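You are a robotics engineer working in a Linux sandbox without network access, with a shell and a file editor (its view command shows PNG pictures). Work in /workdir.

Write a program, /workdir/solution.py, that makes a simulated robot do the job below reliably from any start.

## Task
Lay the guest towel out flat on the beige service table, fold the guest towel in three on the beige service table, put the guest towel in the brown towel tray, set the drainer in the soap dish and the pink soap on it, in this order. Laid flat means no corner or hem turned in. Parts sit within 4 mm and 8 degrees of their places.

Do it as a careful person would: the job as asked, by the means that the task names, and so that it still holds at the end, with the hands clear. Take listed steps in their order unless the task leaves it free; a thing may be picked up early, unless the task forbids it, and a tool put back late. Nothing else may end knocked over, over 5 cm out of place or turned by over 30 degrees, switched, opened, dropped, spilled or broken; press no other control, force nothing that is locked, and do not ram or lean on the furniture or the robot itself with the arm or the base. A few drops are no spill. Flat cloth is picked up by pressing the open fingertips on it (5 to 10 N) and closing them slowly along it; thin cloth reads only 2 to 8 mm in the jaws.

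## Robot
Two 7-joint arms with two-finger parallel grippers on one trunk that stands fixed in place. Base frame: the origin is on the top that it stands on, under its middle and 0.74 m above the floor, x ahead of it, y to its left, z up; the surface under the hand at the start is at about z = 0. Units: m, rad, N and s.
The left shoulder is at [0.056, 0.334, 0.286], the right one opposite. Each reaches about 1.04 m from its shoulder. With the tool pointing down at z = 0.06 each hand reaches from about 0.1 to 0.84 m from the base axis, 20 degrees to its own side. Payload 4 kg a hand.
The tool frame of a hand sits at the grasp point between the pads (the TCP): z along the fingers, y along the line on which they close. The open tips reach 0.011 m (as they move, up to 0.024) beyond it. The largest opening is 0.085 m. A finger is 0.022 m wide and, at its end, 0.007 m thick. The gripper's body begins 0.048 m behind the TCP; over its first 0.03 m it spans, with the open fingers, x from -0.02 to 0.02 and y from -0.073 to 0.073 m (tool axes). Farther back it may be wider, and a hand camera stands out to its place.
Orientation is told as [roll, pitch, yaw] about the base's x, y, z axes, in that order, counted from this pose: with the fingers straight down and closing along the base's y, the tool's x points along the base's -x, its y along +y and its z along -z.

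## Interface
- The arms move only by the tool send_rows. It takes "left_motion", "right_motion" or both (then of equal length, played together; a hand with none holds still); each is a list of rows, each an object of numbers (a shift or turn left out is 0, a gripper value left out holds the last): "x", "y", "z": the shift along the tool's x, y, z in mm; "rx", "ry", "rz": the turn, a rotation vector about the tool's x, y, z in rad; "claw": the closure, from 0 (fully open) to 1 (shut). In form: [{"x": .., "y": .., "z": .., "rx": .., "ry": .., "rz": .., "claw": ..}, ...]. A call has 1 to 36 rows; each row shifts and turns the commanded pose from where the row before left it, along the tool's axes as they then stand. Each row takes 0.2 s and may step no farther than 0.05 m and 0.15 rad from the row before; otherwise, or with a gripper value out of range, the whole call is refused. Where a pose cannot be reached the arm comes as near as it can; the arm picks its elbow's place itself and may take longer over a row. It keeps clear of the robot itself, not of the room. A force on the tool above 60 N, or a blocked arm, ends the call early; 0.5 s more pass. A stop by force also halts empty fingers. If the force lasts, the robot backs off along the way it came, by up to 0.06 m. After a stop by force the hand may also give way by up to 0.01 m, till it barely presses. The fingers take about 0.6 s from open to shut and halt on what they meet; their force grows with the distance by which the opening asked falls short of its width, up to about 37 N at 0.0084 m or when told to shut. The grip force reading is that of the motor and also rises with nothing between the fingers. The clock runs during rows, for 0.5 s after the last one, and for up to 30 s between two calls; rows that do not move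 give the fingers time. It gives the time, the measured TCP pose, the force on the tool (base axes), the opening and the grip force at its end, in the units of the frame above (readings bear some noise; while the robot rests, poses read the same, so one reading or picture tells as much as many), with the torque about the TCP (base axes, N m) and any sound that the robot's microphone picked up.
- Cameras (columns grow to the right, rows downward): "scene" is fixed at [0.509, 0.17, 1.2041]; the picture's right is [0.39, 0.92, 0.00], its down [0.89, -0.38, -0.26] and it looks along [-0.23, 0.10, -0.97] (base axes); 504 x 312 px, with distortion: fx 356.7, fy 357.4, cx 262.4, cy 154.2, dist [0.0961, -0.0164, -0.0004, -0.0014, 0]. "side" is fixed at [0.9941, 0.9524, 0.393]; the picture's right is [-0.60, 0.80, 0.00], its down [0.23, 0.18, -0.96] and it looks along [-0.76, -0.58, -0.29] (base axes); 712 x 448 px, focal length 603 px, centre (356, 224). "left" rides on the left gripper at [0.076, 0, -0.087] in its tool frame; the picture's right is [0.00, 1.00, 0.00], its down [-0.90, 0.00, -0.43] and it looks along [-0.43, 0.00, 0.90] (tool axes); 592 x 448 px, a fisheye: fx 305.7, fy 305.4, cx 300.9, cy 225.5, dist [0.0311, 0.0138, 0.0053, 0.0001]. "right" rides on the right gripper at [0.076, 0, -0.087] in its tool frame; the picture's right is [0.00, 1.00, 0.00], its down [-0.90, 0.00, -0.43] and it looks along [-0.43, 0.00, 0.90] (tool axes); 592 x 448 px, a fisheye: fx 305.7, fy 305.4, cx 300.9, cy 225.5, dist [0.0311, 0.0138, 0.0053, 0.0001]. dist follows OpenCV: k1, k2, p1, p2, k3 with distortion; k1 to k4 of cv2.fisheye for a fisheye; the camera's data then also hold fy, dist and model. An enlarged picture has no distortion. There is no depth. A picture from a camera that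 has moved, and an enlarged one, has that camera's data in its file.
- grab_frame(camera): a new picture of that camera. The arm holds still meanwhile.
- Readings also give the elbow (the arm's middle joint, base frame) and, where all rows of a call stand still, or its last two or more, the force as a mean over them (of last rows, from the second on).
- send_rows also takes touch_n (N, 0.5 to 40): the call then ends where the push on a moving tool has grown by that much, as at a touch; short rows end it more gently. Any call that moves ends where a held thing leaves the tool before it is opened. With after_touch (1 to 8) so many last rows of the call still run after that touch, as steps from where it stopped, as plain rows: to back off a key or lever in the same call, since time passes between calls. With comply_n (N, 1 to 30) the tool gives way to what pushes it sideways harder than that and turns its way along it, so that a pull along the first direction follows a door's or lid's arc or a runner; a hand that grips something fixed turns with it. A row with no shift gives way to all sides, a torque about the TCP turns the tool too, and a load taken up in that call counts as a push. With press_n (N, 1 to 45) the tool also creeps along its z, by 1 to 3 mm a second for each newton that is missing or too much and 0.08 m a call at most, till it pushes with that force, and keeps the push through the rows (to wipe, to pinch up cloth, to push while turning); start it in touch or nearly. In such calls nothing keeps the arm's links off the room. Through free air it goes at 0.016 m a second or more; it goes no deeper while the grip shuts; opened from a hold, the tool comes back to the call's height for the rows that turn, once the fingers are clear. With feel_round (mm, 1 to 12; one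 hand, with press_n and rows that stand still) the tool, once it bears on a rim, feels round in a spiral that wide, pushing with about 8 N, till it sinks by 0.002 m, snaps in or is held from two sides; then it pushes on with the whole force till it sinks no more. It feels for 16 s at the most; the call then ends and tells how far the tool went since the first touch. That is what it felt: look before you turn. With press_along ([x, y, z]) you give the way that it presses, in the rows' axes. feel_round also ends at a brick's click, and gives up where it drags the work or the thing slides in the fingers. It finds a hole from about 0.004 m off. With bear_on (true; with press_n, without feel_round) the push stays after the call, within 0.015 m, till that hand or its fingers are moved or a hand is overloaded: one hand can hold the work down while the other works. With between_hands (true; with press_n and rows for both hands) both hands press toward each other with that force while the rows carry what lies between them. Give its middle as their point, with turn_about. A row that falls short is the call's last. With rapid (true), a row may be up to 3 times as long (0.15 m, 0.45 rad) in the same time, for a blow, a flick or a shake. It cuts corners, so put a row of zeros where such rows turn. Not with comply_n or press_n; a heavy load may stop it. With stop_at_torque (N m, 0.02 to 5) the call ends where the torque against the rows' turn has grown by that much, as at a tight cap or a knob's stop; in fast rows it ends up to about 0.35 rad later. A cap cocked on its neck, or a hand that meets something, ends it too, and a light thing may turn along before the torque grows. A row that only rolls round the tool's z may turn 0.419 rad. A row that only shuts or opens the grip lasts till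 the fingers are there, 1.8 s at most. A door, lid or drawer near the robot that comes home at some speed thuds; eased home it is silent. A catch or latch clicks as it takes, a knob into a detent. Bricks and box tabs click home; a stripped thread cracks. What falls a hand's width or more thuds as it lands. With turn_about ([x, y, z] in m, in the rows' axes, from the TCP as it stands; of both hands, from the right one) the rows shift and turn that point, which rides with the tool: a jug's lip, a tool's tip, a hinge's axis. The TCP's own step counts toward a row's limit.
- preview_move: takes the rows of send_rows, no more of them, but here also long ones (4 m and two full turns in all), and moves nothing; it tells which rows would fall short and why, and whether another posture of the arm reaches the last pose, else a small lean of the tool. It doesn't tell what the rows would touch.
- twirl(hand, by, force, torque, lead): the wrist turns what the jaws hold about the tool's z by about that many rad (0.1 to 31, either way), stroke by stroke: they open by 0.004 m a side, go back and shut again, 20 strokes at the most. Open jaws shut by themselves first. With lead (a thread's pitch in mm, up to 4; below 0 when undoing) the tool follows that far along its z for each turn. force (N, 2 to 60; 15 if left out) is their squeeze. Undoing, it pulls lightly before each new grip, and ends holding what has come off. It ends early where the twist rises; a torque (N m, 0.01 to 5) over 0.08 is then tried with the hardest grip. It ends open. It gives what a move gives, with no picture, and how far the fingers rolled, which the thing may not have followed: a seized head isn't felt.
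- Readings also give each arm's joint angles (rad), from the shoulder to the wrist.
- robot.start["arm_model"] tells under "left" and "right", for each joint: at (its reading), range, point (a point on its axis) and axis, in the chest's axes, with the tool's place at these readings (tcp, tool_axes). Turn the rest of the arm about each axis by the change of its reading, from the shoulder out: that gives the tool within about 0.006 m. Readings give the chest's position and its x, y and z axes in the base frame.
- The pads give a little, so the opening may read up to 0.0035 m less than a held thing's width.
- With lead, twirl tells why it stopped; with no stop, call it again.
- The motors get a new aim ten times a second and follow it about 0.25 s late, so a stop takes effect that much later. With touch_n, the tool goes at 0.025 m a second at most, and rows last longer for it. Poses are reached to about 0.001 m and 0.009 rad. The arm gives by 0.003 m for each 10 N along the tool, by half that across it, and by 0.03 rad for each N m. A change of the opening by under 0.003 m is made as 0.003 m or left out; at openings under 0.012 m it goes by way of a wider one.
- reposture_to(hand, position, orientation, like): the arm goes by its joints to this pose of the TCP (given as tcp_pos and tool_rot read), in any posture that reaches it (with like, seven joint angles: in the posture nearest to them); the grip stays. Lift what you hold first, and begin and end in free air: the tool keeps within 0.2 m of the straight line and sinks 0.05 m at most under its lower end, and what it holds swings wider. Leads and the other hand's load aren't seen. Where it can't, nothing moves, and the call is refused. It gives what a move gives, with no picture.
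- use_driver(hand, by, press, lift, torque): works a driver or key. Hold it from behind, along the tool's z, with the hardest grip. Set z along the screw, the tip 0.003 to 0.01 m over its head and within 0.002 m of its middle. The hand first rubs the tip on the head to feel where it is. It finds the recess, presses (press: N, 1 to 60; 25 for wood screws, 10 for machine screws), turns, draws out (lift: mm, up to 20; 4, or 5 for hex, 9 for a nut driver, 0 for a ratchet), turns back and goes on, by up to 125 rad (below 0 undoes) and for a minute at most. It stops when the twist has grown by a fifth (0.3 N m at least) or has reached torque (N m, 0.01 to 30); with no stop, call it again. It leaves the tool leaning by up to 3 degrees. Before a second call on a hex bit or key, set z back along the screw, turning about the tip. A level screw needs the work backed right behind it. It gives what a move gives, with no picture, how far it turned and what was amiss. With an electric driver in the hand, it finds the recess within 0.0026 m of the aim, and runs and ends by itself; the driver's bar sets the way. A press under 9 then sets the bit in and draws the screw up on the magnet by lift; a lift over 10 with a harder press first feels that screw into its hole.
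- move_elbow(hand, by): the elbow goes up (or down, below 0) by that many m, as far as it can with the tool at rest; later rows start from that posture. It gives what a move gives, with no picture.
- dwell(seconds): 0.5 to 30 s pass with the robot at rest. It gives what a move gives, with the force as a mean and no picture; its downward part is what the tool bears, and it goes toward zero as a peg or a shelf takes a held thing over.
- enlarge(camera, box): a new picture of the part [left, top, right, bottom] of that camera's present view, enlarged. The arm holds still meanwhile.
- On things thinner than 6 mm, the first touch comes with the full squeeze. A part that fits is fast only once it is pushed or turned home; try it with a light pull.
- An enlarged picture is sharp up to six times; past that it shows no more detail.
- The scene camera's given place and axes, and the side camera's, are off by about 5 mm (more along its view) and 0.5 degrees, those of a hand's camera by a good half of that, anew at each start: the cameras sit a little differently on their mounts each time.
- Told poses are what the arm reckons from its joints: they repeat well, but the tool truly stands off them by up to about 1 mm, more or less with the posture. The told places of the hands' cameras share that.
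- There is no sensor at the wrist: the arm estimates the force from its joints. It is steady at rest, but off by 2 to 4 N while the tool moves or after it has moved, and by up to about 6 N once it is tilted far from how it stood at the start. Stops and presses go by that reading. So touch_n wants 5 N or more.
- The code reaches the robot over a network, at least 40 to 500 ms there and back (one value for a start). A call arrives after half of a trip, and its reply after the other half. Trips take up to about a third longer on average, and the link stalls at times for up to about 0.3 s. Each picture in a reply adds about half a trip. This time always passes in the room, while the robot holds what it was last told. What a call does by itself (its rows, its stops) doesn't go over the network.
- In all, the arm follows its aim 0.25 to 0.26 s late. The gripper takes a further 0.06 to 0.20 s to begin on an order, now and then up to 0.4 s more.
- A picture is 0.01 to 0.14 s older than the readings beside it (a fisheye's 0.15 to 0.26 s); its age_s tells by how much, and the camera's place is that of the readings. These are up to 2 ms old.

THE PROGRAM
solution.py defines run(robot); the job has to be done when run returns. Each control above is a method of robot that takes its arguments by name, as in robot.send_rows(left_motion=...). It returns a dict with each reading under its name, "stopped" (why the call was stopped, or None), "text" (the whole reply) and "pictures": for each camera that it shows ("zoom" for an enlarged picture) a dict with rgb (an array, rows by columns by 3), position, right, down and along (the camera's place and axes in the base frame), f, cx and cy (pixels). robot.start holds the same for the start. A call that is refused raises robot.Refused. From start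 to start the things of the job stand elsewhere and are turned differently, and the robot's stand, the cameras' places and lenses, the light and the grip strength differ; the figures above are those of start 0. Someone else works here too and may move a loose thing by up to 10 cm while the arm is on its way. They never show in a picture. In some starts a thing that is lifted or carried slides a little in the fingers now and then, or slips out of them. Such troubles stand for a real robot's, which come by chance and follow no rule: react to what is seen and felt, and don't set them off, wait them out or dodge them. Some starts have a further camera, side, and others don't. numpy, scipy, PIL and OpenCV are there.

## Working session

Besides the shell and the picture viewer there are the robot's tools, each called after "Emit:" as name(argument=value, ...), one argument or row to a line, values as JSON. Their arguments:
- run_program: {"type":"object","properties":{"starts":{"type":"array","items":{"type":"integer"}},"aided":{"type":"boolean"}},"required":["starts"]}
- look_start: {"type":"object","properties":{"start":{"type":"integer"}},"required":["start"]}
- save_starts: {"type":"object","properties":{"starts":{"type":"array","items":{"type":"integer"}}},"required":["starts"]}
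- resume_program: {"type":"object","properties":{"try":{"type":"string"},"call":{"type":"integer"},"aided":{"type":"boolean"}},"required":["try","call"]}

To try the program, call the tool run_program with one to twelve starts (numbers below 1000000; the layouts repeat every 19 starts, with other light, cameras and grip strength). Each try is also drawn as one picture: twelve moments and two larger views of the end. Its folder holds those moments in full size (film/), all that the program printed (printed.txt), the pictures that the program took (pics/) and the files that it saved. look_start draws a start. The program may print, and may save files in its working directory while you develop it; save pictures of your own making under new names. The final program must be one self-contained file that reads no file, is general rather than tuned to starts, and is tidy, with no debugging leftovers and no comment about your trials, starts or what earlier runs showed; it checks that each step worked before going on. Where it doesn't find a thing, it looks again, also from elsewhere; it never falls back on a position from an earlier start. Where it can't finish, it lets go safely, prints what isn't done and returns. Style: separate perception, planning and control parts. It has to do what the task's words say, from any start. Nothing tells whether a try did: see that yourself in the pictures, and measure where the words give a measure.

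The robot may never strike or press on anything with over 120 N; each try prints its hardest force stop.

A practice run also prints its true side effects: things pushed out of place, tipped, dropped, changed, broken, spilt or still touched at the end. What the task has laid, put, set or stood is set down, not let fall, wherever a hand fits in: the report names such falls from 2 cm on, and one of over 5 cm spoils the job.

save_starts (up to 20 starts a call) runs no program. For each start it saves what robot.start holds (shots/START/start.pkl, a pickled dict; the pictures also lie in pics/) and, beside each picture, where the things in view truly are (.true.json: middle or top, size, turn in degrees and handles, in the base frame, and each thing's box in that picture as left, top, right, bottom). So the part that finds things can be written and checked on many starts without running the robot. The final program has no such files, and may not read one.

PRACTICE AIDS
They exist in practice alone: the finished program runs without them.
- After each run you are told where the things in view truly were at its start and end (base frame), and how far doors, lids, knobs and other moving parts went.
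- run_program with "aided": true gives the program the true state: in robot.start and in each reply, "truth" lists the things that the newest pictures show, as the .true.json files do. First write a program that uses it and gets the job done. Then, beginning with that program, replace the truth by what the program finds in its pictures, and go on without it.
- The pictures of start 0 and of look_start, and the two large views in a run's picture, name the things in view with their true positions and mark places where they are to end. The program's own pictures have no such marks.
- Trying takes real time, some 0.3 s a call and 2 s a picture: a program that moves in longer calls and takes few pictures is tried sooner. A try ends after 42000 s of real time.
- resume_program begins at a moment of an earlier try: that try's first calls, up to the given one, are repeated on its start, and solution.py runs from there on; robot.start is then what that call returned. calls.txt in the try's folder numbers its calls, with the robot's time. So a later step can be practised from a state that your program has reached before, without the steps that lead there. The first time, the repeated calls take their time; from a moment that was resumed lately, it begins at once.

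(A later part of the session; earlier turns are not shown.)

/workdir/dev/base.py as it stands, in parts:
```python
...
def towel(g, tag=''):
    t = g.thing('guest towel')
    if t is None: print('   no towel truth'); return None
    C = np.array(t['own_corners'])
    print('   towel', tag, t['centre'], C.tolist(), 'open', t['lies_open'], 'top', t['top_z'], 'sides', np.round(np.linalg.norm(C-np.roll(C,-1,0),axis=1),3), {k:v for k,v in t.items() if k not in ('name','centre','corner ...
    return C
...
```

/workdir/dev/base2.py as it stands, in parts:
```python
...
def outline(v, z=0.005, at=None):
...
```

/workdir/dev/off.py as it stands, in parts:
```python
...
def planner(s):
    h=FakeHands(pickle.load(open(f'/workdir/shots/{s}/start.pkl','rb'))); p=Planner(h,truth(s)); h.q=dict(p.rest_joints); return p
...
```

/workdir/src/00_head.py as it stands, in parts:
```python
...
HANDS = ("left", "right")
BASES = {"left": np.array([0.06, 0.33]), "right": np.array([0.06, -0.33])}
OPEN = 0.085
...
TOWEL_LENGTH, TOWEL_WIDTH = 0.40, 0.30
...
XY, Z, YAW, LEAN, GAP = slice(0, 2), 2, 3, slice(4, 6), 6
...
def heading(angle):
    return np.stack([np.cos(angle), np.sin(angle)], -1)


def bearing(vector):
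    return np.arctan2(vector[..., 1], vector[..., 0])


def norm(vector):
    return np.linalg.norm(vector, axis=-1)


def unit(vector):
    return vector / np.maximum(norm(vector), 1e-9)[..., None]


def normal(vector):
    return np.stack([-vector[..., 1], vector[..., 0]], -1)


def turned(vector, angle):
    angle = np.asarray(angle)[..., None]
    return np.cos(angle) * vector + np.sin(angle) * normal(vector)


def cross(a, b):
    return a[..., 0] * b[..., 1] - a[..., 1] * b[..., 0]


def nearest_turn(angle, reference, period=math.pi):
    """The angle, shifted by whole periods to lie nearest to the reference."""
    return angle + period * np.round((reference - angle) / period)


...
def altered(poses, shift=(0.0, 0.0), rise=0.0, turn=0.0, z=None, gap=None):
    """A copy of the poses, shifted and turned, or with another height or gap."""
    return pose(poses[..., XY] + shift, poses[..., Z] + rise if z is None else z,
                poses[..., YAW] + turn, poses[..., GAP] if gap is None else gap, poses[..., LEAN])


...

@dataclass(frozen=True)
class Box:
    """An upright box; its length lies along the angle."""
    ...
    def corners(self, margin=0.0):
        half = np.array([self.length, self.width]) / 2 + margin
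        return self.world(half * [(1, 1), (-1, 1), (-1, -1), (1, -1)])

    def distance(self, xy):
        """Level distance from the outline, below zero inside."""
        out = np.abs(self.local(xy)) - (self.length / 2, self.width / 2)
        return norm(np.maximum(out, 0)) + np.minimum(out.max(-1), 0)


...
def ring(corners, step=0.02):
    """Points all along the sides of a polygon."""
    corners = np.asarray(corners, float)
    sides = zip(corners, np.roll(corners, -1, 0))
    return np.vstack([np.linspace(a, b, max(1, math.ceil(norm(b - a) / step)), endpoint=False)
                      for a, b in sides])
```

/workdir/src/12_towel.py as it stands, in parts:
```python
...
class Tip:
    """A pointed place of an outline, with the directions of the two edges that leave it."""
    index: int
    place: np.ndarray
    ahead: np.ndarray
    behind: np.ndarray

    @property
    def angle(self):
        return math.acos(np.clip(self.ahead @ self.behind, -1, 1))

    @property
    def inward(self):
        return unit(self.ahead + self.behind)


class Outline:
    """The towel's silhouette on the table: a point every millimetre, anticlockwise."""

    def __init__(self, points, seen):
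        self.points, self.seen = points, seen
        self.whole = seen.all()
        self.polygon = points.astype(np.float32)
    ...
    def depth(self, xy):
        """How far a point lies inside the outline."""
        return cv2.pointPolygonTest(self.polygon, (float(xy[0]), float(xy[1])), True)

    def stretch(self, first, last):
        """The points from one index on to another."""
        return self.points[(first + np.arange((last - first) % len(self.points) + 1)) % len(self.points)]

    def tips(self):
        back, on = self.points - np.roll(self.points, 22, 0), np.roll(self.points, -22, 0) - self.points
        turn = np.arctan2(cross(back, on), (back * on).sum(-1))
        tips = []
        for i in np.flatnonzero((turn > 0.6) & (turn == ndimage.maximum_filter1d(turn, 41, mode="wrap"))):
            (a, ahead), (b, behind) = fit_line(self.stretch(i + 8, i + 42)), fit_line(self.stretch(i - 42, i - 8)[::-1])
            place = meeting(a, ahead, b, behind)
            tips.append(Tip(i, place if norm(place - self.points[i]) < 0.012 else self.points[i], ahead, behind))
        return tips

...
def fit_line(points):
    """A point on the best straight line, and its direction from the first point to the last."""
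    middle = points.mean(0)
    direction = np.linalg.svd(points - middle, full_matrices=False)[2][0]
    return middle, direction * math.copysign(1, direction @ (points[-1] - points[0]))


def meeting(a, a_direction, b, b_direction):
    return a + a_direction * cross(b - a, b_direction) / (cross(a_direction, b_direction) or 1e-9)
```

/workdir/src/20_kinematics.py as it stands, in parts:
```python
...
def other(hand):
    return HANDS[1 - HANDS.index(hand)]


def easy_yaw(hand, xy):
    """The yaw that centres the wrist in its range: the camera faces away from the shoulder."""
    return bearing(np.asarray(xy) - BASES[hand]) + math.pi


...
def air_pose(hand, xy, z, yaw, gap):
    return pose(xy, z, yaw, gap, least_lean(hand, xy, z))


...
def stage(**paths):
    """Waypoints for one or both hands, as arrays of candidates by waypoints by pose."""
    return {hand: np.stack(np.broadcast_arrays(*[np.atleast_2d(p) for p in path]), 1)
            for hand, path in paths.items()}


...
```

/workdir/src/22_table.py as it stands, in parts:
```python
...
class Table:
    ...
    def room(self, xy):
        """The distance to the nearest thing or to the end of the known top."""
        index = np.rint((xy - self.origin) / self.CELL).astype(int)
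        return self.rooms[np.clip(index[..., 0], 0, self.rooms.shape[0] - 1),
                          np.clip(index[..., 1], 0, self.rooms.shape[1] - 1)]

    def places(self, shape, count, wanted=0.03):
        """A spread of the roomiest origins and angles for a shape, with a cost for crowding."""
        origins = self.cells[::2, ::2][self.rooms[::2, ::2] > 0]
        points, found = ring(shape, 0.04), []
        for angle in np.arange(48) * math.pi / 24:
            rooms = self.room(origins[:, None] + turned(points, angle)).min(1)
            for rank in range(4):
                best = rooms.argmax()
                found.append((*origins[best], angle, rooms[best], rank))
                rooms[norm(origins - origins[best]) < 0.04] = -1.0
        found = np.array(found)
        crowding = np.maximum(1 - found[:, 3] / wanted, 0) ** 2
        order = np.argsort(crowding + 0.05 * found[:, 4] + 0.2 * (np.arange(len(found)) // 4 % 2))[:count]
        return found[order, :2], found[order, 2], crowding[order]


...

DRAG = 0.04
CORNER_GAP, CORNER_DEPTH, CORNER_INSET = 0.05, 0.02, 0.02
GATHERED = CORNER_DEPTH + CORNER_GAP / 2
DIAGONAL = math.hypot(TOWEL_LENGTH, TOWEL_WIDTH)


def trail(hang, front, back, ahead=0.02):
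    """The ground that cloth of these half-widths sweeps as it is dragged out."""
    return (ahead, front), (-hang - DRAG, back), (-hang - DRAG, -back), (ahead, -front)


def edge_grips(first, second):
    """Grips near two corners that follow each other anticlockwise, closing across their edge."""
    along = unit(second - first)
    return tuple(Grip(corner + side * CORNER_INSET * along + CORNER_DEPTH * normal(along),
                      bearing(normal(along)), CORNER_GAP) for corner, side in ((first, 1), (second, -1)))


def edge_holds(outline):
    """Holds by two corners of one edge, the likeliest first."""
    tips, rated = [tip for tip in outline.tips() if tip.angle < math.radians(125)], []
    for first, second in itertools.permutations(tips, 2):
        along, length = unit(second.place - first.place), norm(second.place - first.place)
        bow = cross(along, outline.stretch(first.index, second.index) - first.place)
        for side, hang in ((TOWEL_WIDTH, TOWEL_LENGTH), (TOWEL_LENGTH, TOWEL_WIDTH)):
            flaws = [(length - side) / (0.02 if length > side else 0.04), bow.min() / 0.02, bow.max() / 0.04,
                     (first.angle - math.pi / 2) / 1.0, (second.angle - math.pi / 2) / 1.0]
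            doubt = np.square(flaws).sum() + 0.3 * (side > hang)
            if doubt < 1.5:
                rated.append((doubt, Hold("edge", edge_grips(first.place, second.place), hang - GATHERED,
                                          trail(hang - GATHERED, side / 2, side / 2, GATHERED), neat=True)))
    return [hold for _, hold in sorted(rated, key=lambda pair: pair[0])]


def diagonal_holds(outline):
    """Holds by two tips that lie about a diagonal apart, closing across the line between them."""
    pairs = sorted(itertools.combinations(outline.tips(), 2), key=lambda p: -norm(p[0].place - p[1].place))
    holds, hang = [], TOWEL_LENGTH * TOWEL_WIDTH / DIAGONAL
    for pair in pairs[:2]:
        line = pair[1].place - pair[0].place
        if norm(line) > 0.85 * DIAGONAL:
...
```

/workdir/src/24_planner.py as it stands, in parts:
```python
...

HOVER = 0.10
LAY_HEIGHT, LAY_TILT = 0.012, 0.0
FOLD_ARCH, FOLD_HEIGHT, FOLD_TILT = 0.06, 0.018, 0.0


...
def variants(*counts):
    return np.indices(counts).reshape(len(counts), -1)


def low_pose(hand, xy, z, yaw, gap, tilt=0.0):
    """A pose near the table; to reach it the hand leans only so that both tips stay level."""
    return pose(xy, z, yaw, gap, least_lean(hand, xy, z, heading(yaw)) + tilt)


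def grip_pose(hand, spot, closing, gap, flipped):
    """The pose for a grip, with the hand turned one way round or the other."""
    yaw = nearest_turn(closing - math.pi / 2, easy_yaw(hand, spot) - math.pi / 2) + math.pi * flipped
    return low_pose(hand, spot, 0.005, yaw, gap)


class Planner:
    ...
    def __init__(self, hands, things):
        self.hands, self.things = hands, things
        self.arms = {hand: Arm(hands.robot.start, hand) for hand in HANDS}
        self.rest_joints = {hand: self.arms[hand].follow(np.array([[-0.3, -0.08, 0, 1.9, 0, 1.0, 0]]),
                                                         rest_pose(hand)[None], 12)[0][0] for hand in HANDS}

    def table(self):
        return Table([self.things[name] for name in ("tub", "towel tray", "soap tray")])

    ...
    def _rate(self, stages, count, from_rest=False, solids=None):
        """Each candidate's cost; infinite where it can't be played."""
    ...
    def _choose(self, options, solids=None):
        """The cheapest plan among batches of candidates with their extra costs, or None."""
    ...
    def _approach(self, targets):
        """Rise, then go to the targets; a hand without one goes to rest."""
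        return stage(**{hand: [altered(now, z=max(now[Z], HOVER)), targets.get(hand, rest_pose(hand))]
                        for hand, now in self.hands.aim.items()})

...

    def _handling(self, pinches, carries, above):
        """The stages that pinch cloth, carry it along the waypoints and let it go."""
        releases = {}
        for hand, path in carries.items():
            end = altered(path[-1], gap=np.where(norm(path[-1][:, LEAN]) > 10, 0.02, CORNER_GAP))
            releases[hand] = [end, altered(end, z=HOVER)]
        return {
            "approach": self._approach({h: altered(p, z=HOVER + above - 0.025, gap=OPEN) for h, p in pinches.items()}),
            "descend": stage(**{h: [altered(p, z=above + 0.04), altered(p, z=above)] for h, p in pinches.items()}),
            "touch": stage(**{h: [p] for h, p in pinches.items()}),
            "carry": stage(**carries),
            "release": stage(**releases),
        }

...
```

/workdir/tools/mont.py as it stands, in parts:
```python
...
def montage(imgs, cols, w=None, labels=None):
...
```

View /workdir/view/m.jpg

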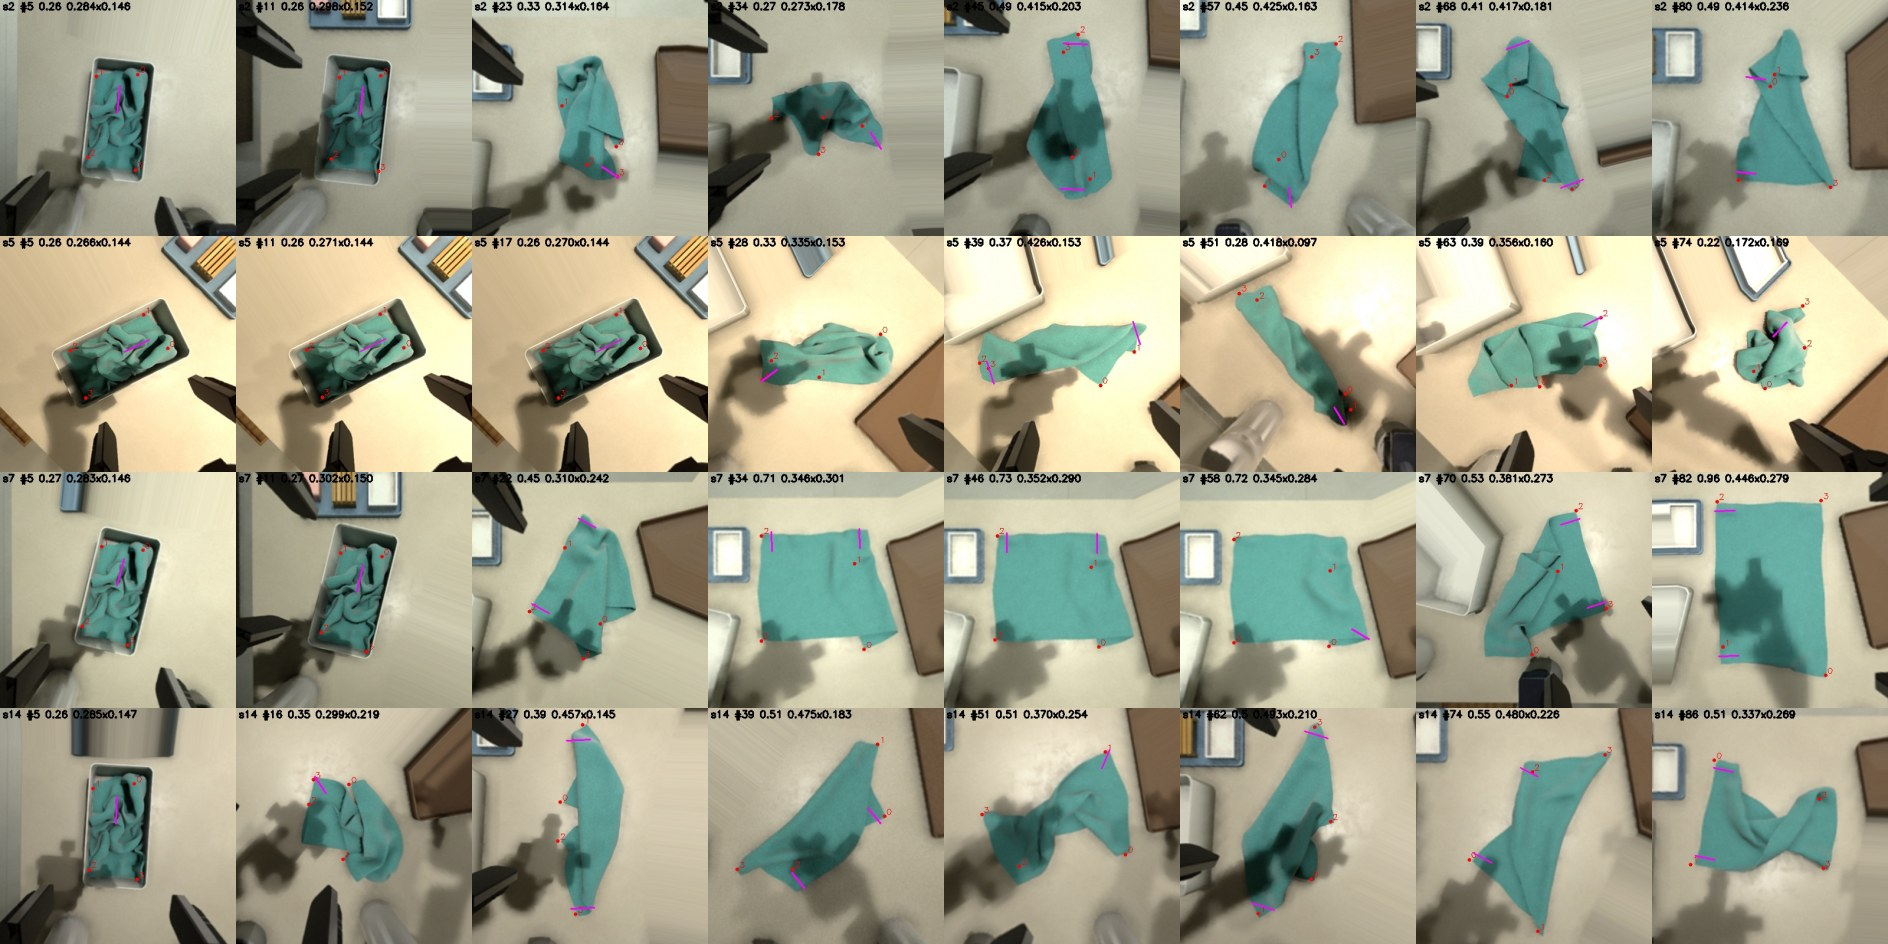

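```bash
cd /workdir; df -h . | tail -1; sed -i 's/^TOWEL_LENGTH, TOWEL_WIDTH = .*/TOWEL_LENGTH, TOWEL_WIDTH = 0.45, 0.27/' src/00_head.py
python3 - <<'E'
import re
p='/workdir/src/12_towel.py'; s=open(p).read()
s=s.replace('''    ahead: np.ndarray
    behind: np.ndarray

''','''    ahead: np.ndarray
    behind: np.ndarray
    bluntness: float
    waviness: float

''')
s=s.replace('''        return unit(self.ahead + self.behind)
''','''        return unit(self.ahead + self.behind)

    @property
    def crispness(self):
        """From 0 to 1: how much it looks like a corner that lies flat and alone."""
        flaws = [(self.angle - math.pi / 2) / 0.22, max(self.bluntness - 0.003, 0) / 0.002,
                 max(self.waviness - 0.0007, 0) / 0.0006]
        return math.exp(-np.square(flaws).sum() / 2)
''')
s=s.replace('''            (a, ahead), (b, behind) = fit_line(self.stretch(i + 8, i + 42)), fit_line(self.stretch(i - 42, i - 8)[::-1])
            place = meeting(a, ahead, b, behind)
            tips.append(Tip(i, place if norm(place - self.points[i]) < 0.012 else self.points[i], ahead, behind))
''','''            edges = self.stretch(i + 8, i + 42), self.stretch(i - 42, i - 8)[::-1]
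            (a, ahead), (b, behind) = lines = [fit_line(edge) for edge in edges]
            place = meeting(a, ahead, b, behind)
            bluntness = norm(self.points - place).min()
            waviness = max(np.abs(cross(way, edge - point)).max() for edge, (point, way) in zip(edges, lines))
            tips.append(Tip(i, place if bluntness < 0.006 else self.points[i], ahead, behind, bluntness, waviness))
''')
open(p,'w').write(s)

p='/workdir/src/22_table.py'; s=open(p).read()
s=s[:s.index('@dataclass(frozen=True)\nclass Grip')]+'''DRAG = 0.04
CORNER_GAP, CORNER_DEPTH, CORNER_INSET = 0.05, 0.02, 0.02
GATHERED = CORNER_DEPTH + CORNER_GAP / 2
DIAGONAL = math.hypot(TOWEL_LENGTH, TOWEL_WIDTH)
SPANS = np.array([TOWEL_WIDTH, TOWEL_LENGTH, DIAGONAL]) - 2 * CORNER_INSET


@dataclass(frozen=True)
class Grip:
    """A pinch on the cloth. The fingers close across the direction `along`.

    The cloth lies to the left of that direction (side 1), to its right (-1) or on both sides (0).
    """
    spot: np.ndarray
    along: float
    side: int = 0
    gap: float = CORNER_GAP


@dataclass(frozen=True)
class Hold:
    """A way to hold the towel up: the grips, how far apart they end and how far the cloth hangs."""
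    grips: tuple
    span: float
    hang: float
    slack: bool = False
    pile: float = 0.025
    drag: float = DRAG
    drop: float = 0.012

    @property
    def footprint(self):
        """The ground that the cloth sweeps, from the middle of the grips, dragged along x."""
        half = max(self.span / 2 + CORNER_INSET, 0.07)
        back = half if self.span < SPANS[1] + 0.03 else 0.14
        return (GATHERED, half), (-self.hang - self.drag, back), (-self.hang - self.drag, -back), (GATHERED, -half)


def hang_for(span):
    """How far the towel hangs from two corners that are taut at this distance."""
    return np.interp(span, SPANS + (0.03, -0.02, 0), (TOWEL_LENGTH, TOWEL_WIDTH, TOWEL_WIDTH)) - GATHERED


def corner_grip(corner, along, side):
    return Grip(corner + CORNER_INSET * along + side * CORNER_DEPTH * normal(along), bearing(along), side)


def edge_grips(first, second):
    """Grips near two corners that follow each other anticlockwise, closing across their edge."""
    along = unit(second - first)
    return corner_grip(first, along, 1), corner_grip(second, -along, -1)


def tip_grip(tip, towards):
    """A grip on a tip, across the edge that leads towards a place; a narrow tip is taken whole."""
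    if tip.angle < math.radians(68):
        return Grip(tip.place + 0.025 * tip.inward, bearing(tip.inward))
    along, side = max((tip.ahead, 1), (tip.behind, -1), key=lambda edge: edge[0] @ (towards - tip.place))
    spot = tip.place + CORNER_DEPTH / math.sin(min(tip.angle, 2.0) / 2) * tip.inward
    return Grip(spot, bearing(along), side)


def hem_likeness(outline, first, second):
    """From 0 to 1: how much the outline between two tips looks like one whole hem."""
    line = second.place - first.place
    bow = cross(unit(line), outline.stretch(first.index, second.index) - first.place)
    short = min((side - norm(line) for side in (TOWEL_WIDTH, TOWEL_LENGTH)), key=abs)
    flaws = [short / (0.025 if short > 0 else 0.015), bow.min() / 0.02, bow.max() / 0.025]
    return math.exp(-np.square(flaws).sum() / 2)


def corner_chance(tip, last_held):
    """The chance that a tip is a corner of the towel. What hung lowest ends up far from the hands."""
    chance = np.interp(math.degrees(tip.angle), (70, 100, 125), (0.45, 0.3, 0.05))
    if len(last_held):
        chance *= np.interp(norm(last_held - tip.place).min(), (0.12, 0.25), (1.0, 1.5))
    return chance + (0.95 - chance) * tip.crispness


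def pair_holds(outline, last_held):
    """Holds by two tips, the most promising first."""
    rated = []
    for first, second in itertools.permutations(outline.tips(), 2):
        hem = hem_likeness(outline, first, second)
        if hem < 0.1 and (first.index > second.index or hem_likeness(outline, second, first) >= 0.1):
            continue
        if hem > 0.4 and min(first.angle, second.angle) > math.radians(68):
            grips = edge_grips(first.place, second.place)
        else:
            grips = tip_grip(first, second.place), tip_grip(second, first.place)
        apart = norm(grips[0].spot - grips[1].spot)
        taut = hem > 0.6 and min(first.crispness, second.crispness) > 0.4
        span = apart if taut else max(apart, SPANS[min(np.searchsorted(SPANS, apart - 0.015), 2)])
        again = len(last_held) == 2 and all(norm(last_held - grip.spot).min() < 0.05 for grip in grips)
        promise = corner_chance(first, last_held) * corner_chance(second, last_held) * (1 + 3 * hem)
        if apart > 0.15:
            rated.append((promise * (0.05 if again else 1), Hold(grips, span, hang_for(span), slack=not taut)))
    return [hold for _, hold in sorted(rated, key=lambda pair: -pair[0])]


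def tip_holds(outline, last_held):
    """Holds by one tip, the likeliest corner first."""
    tips = sorted(outline.tips(), key=lambda tip: -corner_chance(tip, last_held))
    return [Hold((tip_grip(tip, outline.centre),), 0.0, DIAGONAL - 0.04, drop=0.02) for tip in tips]


def bunch_holds(outline, middle, angle):
    """Holds by a wide pinch into the heap, along a line and nearer to its ends if that can be."""
    spots = [middle + offset * heading(angle) for offset in (0.05, -0.05, 0.025, -0.025, 0.0)]
    return [Hold((Grip(spot, angle + math.pi / 2, gap=0.07),), 0.0, 0.38, pile=0.05, drop=0.035)
            for spot in spots if outline.depth(spot) > 0.015]
'''
open(p,'w').write(s)

p='/workdir/src/24_planner.py'; s=open(p).read()
s=s.replace('''LAY_HEIGHT, LAY_TILT = 0.012, 0.0
FOLD_ARCH, FOLD_HEIGHT, FOLD_TILT = 0.06, 0.018, 0.0
''','''FOLD_ARCH, FOLD_HEIGHT, FOLD_TILT = 0.06, 0.018, 0.0
''')
s=s.replace('''def grip_pose(hand, spot, closing, gap, flipped):
    """The pose for a grip, with the hand turned one way round or the other."""
    yaw = nearest_turn(closing - math.pi / 2, easy_yaw(hand, spot) - math.pi / 2) + math.pi * flipped
    return low_pose(hand, spot, 0.005, yaw, gap)
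''','''def grip_pose(hand, spot, along, gap, flipped):
    """The pose for a grip, with the hand turned one way round or the other."""
    yaw = nearest_turn(along, easy_yaw(hand, spot) - math.pi / 2) + math.pi * flipped
    return low_pose(hand, spot, 0.005, yaw, gap)


def release_stage(carries, gap=CORNER_GAP):
    ends = {hand: altered(path[-1], gap=gap) for hand, path in carries.items()}
    return stage(**{hand: [end, altered(end, z=HOVER)] for hand, end in ends.items()})


def laying_stages(held, twists, hold, ends, drags, turn, floor):
    """From the held poses: hang the towel up, turn it, pull it taut and drag it out to the ends."""
    way, middle = heading(drags), np.mean([poses[..., XY] for poses in held.values()], 0)
    top = min(max(hold.hang, 0.4 * hold.slack) + hold.pile + 0.03, 0.53)
    starts, hoists, pulls, carries = ends - (hold.hang + hold.drag) * way, {}, {}, {}
    for (hand, now), twist in zip(held.items(), twists):
        arm, yaw = now[..., XY] - middle, now[..., YAW] + turn + twist
        hoists[hand] = [air_pose(hand, middle + share * (starts - middle) + turned(arm, share * turn), top,
                                 now[..., YAW] + share * turn + twist, 0.0) for share in np.linspace(0, 1, 5)]
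        out = unit(turned(arm, turn))
        pulls[hand] = [air_pose(hand, starts + out * (SPANS[2] / 2 + 0.005), top, yaw, 0.0)]
        end = ends + out * hold.span / 2
        carries[hand] = [air_pose(hand, end - (left + hold.drag) * way, floor + left + 0.02, yaw, 0.0)
                         for left in (hold.hang, hold.hang / 2)]
        carries[hand] += [low_pose(hand, end - hold.drag * way, floor + hold.drop + 0.018, yaw, 0.0),
                          low_pose(hand, end, floor + hold.drop, yaw, 0.0)]
    stages = {"hoist": stage(**hoists)}
    if hold.slack:
        stages["pull"] = stage(**pulls)
    return {**stages, "carry": stage(**carries), "release": release_stage(carries)}
''')
a=s.index('    def _handling(self')
s=s[:a]+'''    def _pinching(self, pinches, pile=0.025):
        """The stages that bring the hands down on the cloth and lift it a little."""
        return {
            "approach": self._approach({h: altered(p, z=HOVER + pile - 0.025, gap=OPEN) for h, p in pinches.items()}),
            "descend": stage(**{h: [altered(p, z=pile + 0.04), altered(p, z=pile)] for h, p in pinches.items()}),
            "touch": stage(**{h: [p] for h, p in pinches.items()}),
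            "lift": stage(**{h: [altered(p, z=pile + 0.02, gap=0.0)] for h, p in pinches.items()}),
        }

    def places_for(self, hold):
        """Where to drag the towel out: the hands' last place, their direction and a cost."""
        origins, angles, costs = self.table().places(hold.footprint, 64)
        side = np.abs(SPANS - hold.span).argmin()
        if side < 2 and abs(SPANS[side] - hold.span) < 0.04:
            centres = origins + (GATHERED - hold.hang) / 2 * heading(angles)
            costs = costs + 0.5 * np.minimum(self._folding_costs(centres, angles + side * math.pi / 2), 3.0)
        keep = np.argsort(costs)[:32]
        return origins[keep], angles[keep], costs[keep]

    def lay(self, hold, places, floor=0.0):
        """Pinch the towel, lift it till it hangs free, and drag it out at one of the places."""
        grips = hold.grips
        place, other_way, *flips = variants(len(places[0]), 2, *[2] * len(grips))
        ends, drags, costs = (part[place] for part in places)
        lines = [bearing(b.spot - a.spot) for a, b in zip(grips, grips[::-1])] if hold.span else [grips[0].along]
        twists = [nearest_turn(line - grip.along, 0.0, 2 * math.pi) for line, grip in zip(lines, grips)]
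        turn = nearest_turn(drags + math.pi / 2 - lines[0], 0.0)
        turn = turn - other_way * math.pi * np.where(turn < 0, -1, 1)
        overturned = sum(grip.side * np.sin(drags - line - turn) > 0 for line, grip in zip(lines, grips))
        costs = costs + overturned * (0.15 if hold.slack else 10.0 * (hold.span > 0))
        options = []
        for hands in itertools.permutations(HANDS, len(grips)):
            pinches = {hand: grip_pose(hand, grip.spot, grip.along, grip.gap, flipped)
                       for hand, grip, flipped in zip(hands, grips, flips)}
            stages = {**self._pinching(pinches, hold.pile), **laying_stages(pinches, twists, hold, ends, drags, turn, floor)}
            options.append((stages, np.where(costs < 10, costs, np.inf)))
        return self._choose(options)

    def lay_held(self, hold, places):
        """Drag out the towel that both hands already hold up."""
        held = self.hands.aim
        place, other_way = variants(len(places[0]), 2)
        ends, drags, costs = (part[place] for part in places)
        turn = nearest_turn(drags + math.pi / 2 - bearing(held["left"][XY] - held["right"][XY]), 0.0)
        turn = turn - other_way * math.pi * np.where(turn < 0, -1, 1)
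        return self._choose([(laying_stages(held, (0.0, 0.0), hold, ends, drags, turn, 0.0), costs + 0.2 * np.abs(turn))])

    def _folds(self, spots, inward, travel):
        """For a batch of edges, the ways to carry both corners over; four variants an edge."""
        edge, *flips = variants(len(inward), 2, 2)
        way = heading(inward[edge])
        for hands in itertools.permutations(HANDS):
            pinches, carries = {}, {}
            for hand, spot, flipped in zip(hands, spots, flips):
                pinch = pinches[hand] = grip_pose(hand, spot[edge], inward[edge] + math.pi / 2, CORNER_GAP, flipped)
                carries[hand] = [low_pose(hand, spot[edge] + way * travel * (1 - math.cos(math.pi * share)) / 2,
                                          FOLD_HEIGHT * share + FOLD_ARCH * math.sin(math.pi * share), pinch[:, YAW],
                                          0.0, -FOLD_TILT * share * way) for share in (0.15, 0.3, 0.5, 0.7, 0.85, 1.0)]
            stages = self._pinching(pinches)
            stages["lift"] = stage(**{hand: path[:1] for hand, path in carries.items()})
            yield {**stages, "carry": stage(**carries), "release": release_stage(carries)}, np.zeros(len(edge))

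    def fold(self, grips, travel):
        inward = grips[0].along + grips[0].side * math.pi / 2
        return self._choose(self._folds([grip.spot[None] for grip in grips], np.array([inward]), travel))

    def _folding_costs(self, centres, angles):
        """How awkward it is to fold both ends of a towel that lies flat at these places."""
        centres, inward = np.vstack([centres, centres]), np.r_[angles, angles + math.pi]
        spots = [centres + turned(np.array([CORNER_DEPTH - TOWEL_LENGTH / 2, side * SPANS[0] / 2]), inward)
                 for side in (1, -1)]
        costs = []
        for stages, extra in self._folds(spots, inward, 2 * (TOWEL_LENGTH / 3 - GATHERED)):
            stages["approach"] = {hand: path[:, 1:] for hand, path in stages["approach"].items()}
            costs.append(self._rate(stages, len(extra), from_rest=True))
        return np.min(costs, 0).reshape(2, -1, 4).min(-1).mean(0)
'''
open(p,'w').write(s)
E
cat > dev/t1.py <<'E'
exec(open('/workdir/dev/off.py').read())
sys.path.insert(0,'/workdir/tools'); from mont import montage
ims=[]
for s in range(19):
    p=planner(s); tub=p.things['tub']; t=time.time()
    im=np.full((300,380,3),255,np.uint8); px=lambda P:np.int32(np.stack([190-250*np.asarray(P)[...,1],230-250*np.asarray(P)[...,0]],-1))
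    T=p.table(); 
    for q in T.cells[::3,::3][T.rooms[::3,::3]>0]: cv2.circle(im,tuple(map(int,px(q))),2,(220,220,220),-1)
    for n,c in (('tub',(90,90,90)),('towel tray',(0,60,140)),('soap tray',(200,100,0))): cv2.polylines(im,[px(p.things[n].corners())],True,c,2)
    for b in BASES.values(): cv2.circle(im,tuple(map(int,px(b))),12,(0,0,0),2)
    out=[]
    for k,col in ((0,(0,160,0)),(1,(200,0,200))):
        hold=Hold((),SPANS[k],hang_for(SPANS[k])); t=time.time()
        O,A,C=p.places_for(hold); dt=time.time()-t
        cen=O[0]+(GATHERED-hold.hang)/2*heading(A[0]); b=Box(cen,A[0]+k*math.pi/2,0.45,0.27)
        cv2.polylines(im,[px(b.corners())],True,col,1); cv2.arrowedLine(im,tuple(map(int,px(cen))),tuple(map(int,px(O[0]))),col,1)
        out+=[C[[0,5,20]].round(2),round(float(T.room(ring(b.corners())).min()),3),p._folding_costs(cen[None],np.array([b.angle])).round(2),round(dt,1)]
    print(s,*out); ims.append(im)
cv2.imwrite('/workdir/view/m.jpg',montage(ims,5,labels=range(19)))
E
python3 dev/t1.py
```

```text
/dev/vda        252G  1.7G   80G   3% /
0 [1.73 1.87 2.24] -0.023 [inf] 1.8 [1.53 1.66 1.95] 0.025 [inf] 1.9
1 [0.18 0.32 1.26] 0.03 [0.36] 1.8 [0.21 0.57 1.5 ] 0.034 [0.41] 1.8
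2 [0.24 0.65 1.5 ] 0.03 [0.55] 1.8 [0.59 0.87 1.54] 0.016 [0.91] 1.8
3 [0.21 0.27 0.9 ] 0.04 [0.42] 1.8 [0.22 0.4  1.6 ] 0.026 [0.44] 1.9
4 [0.34 0.91 1.88] 0.023 [0.55] 1.7 [0.43 1.53 1.99] 0.016 [0.47] 1.7
5 [0.18 0.32 1.34] 0.03 [0.36] 1.9 [0.52 0.68 1.65] 0.015 [0.71] 1.9
6 [0.2  0.34 0.81] 0.029 [0.4] 1.9 [0.2  0.49 1.5 ] 0.035 [0.4] 1.8
7 [0.26 0.41 1.47] 0.03 [0.51] 1.9 [0.25 0.75 1.57] 0.025 [0.45] 1.8
8 [1.5  1.7  2.33] -0.005 [0.89] 1.6 [1.71 2.03 2.56] -0.01 [0.64] 1.8
9 [0.2  0.25 1.31] 0.028 [0.4] 1.9 [0.25 0.37 1.51] 0.021 [0.34] 1.8
10 [0.61 0.95 1.53] 0.01 [0.33] 1.8 [0.91 1.68 1.89] 0.014 [1.26] 1.7
11 [0.31 0.49 1.5 ] 0.014 [0.35] 1.6 [0.29 0.71 1.56] 0.019 [0.57] 1.6
12 [0.17 0.65 1.74] 0.03 [0.38] 1.4 [0.5  1.24 1.94] 0.016 [0.35] 1.3
13 [0.26 0.85 1.4 ] 0.027 [0.44] 1.3 [0.36 1.03 1.99] 0.025 [0.7] 1.3
14 [0.18 0.22 0.39] 0.039 [0.35] 1.3 [0.18 0.21 0.54] 0.038 [0.36] 1.4
15 [0.2  0.27 0.84] 0.025 [0.38] 1.3 [0.2  0.43 1.5 ] 0.034 [0.39] 1.4
16 [0.19 0.2  0.49] 0.049 [0.39] 1.3 [0.19 0.2  0.5 ] 0.033 [0.38] 1.3
17 [0.2  0.32 0.95] 0.032 [0.39] 1.3 [0.19 0.43 1.6 ] 0.039 [0.39] 1.3
18 [0.18 0.21 0.33] 0.035 [0.37] 1.4 [0.16 0.22 0.48] 0.03 [0.32] 1.4
```

View /workdir/view/m.jpg

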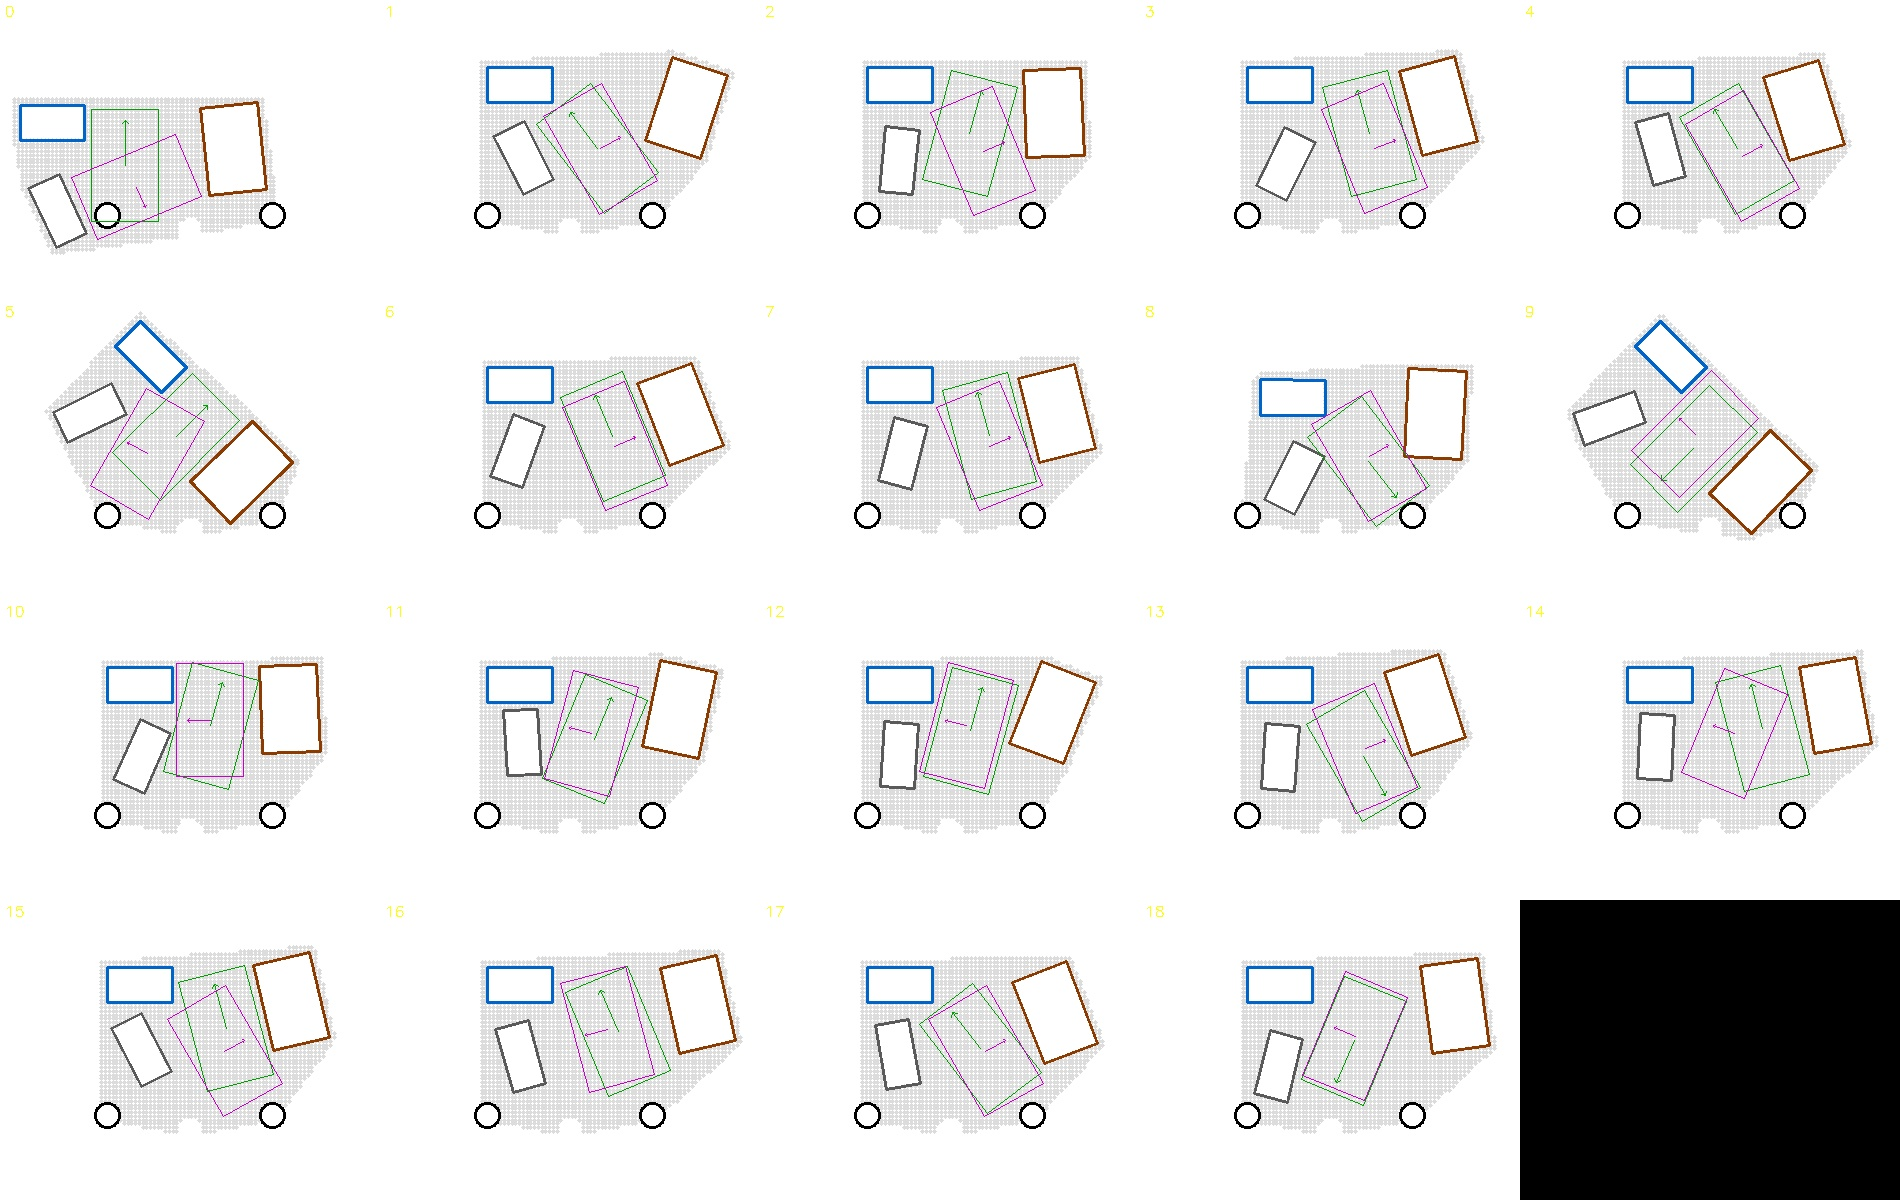

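```bash
cd /workdir; python3 - <<'E'
p='/workdir/src/22_table.py'; s=open(p).read()
a=s.index('    def places(self'); b=s.index('DRAG = 0.04')
s=s[:a]+'''    def least_room(self, shape, origins, angles):
        """The room round and inside a shape, for each origin and angle."""
        middle = np.mean(shape, 0)
        points = np.vstack([ring(middle + scale * (shape - middle), step) for scale, step in ((1, 0.04), (0.55, 0.08))])
        return self.room(origins[:, None] + turned(points, np.reshape(angles, (-1, 1)))).min(1)

    def places(self, shape, angles, each, count):
        """A spread of the roomiest origins and angles for a shape."""
        origins, found = self.cells[::2, ::2][self.rooms[::2, ::2] > 0], []
        for angle in angles:
            rooms = self.least_room(shape, origins, angle)
            for rank in range(each):
                best = rooms.argmax()
                found.append((*origins[best], angle, crowding(rooms[best]) + 0.03 * rank))
                rooms[norm(origins - origins[best]) < 0.035] = -1.0
        found = np.array(sorted(found, key=lambda place: place[3])[:count])
        return found[:, :2], found[:, 2]


def crowding(room):
    return np.maximum(1 - room / 0.03, 0) ** 2


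'''+s[b:]
s=s.replace('''        return (GATHERED, half), (-self.hang - self.drag, back), (-self.hang - self.drag, -back), (GATHERED, -half)
''','''        reach = -self.hang - self.drag
        return np.array([(GATHERED, half), (reach, back), (reach, -back), (GATHERED, -half)])
''')
open(p,'w').write(s)
p='/workdir/src/24_planner.py'; s=open(p).read()
a=s.index('    def places_for(self'); b=s.index('    def lay(self')
s=s[:a]+'''    def flat_places(self):
        """Middles and angles at which the towel can lie flat and be folded, with a cost."""
        layout = np.vstack([self.things[name].corners() for name in STANDING])
        if self._layout is None or norm(layout - self._layout).max() > 0.02:
            shape = Box(np.zeros(2), 0.0, TOWEL_LENGTH, TOWEL_WIDTH).corners()
            centres, angles = self.table().places(shape, np.arange(24) * math.pi / 24, 10, 120)
            self._layout, self._flat = layout, (centres, angles, np.minimum(self._folding_costs(centres, angles), 6.0))
        return self._flat

    def places_for(self, hold):
        """Where to drag the towel out: the hands' last place, their direction and a cost."""
        table, side = self.table(), np.abs(SPANS - hold.span).argmin()
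        if side < 2 and abs(SPANS[side] - hold.span) < 0.04:
            centres, angles, costs = (np.concatenate([part, part]) for part in self.flat_places())
            angles += side * math.pi / 2 + np.repeat((0, math.pi), len(angles) // 2)
            ends = centres + (hold.hang - GATHERED) / 2 * heading(angles)
        else:
            (ends, angles), costs = table.places(hold.footprint, np.arange(24) * math.pi / 12, 4, 64), 0.0
        costs = 0.5 * costs + crowding(table.least_room(hold.footprint, ends, angles))
        keep = np.argsort(costs)[:40]
        return ends[keep], angles[keep], costs[keep]

'''+s[b:]
s=s.replace('''        self.hands, self.things = hands, things
''','''        self.hands, self.things = hands, things
        self._layout = self._flat = None
''')
s=s.replace('''for name in ("tub", "towel tray", "soap tray")])''','''for name in STANDING])''')
s=s.replace('''HOVER = 0.10
''','''HOVER = 0.10
STANDING = ("tub", "towel tray", "soap tray")
''')
open(p,'w').write(s)
E
sed -i 's/^for s in range(19):/for s in (0,1,4,5,8,9,10,11,12,13):/; s/labels=range(19)/labels=(0,1,4,5,8,9,10,11,12,13)/' dev/t1.py; python3 dev/t1.py
```

```text
0 [3.68 3.91 4.19] 0.001 [inf] 2.6 [3.29 3.5  3.71] 0.009 [inf] 0.0
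1 [0.28 0.41 0.86] 0.015 [0.38] 2.4 [0.18 0.66 1.11] 0.036 [0.37] 0.0
4 [0.64 0.82 1.75] 0.014 [0.78] 2.3 [0.85 1.63 2.84] 0.006 [0.42] 0.0
5 [0.18 0.28 1.06] 0.03 [0.37] 2.4 [0.55 1.41 2.08] 0.008 [0.68] 0.0
8 [1.48 2.68 3.46] -0.005 [0.93] 2.5 [1.94 3.35 4.64] -0.01 [0.93] 0.0
9 [0.17 0.25 0.74] 0.031 [0.34] 2.6 [0.43 0.81 1.38] 0.014 [0.32] 0.0
10 [0.59 0.88 2.5 ] 0.008 [0.32] 2.4 [0.88 1.89 3.26] 0.015 [1.26] 0.0
11 [0.31 0.55 1.02] 0.009 [0.36] 2.5 [0.43 0.74 2.17] 0.014 [0.33] 0.0
12 [0.25 0.79 2.24] 0.03 [0.47] 2.5 [0.79 1.57 3.5 ] 0.009 [0.55] 0.0
13 [0.27 0.73 1.22] 0.024 [0.45] 2.3 [0.59 1.22 2.79] 0.015 [0.64] 0.0
```

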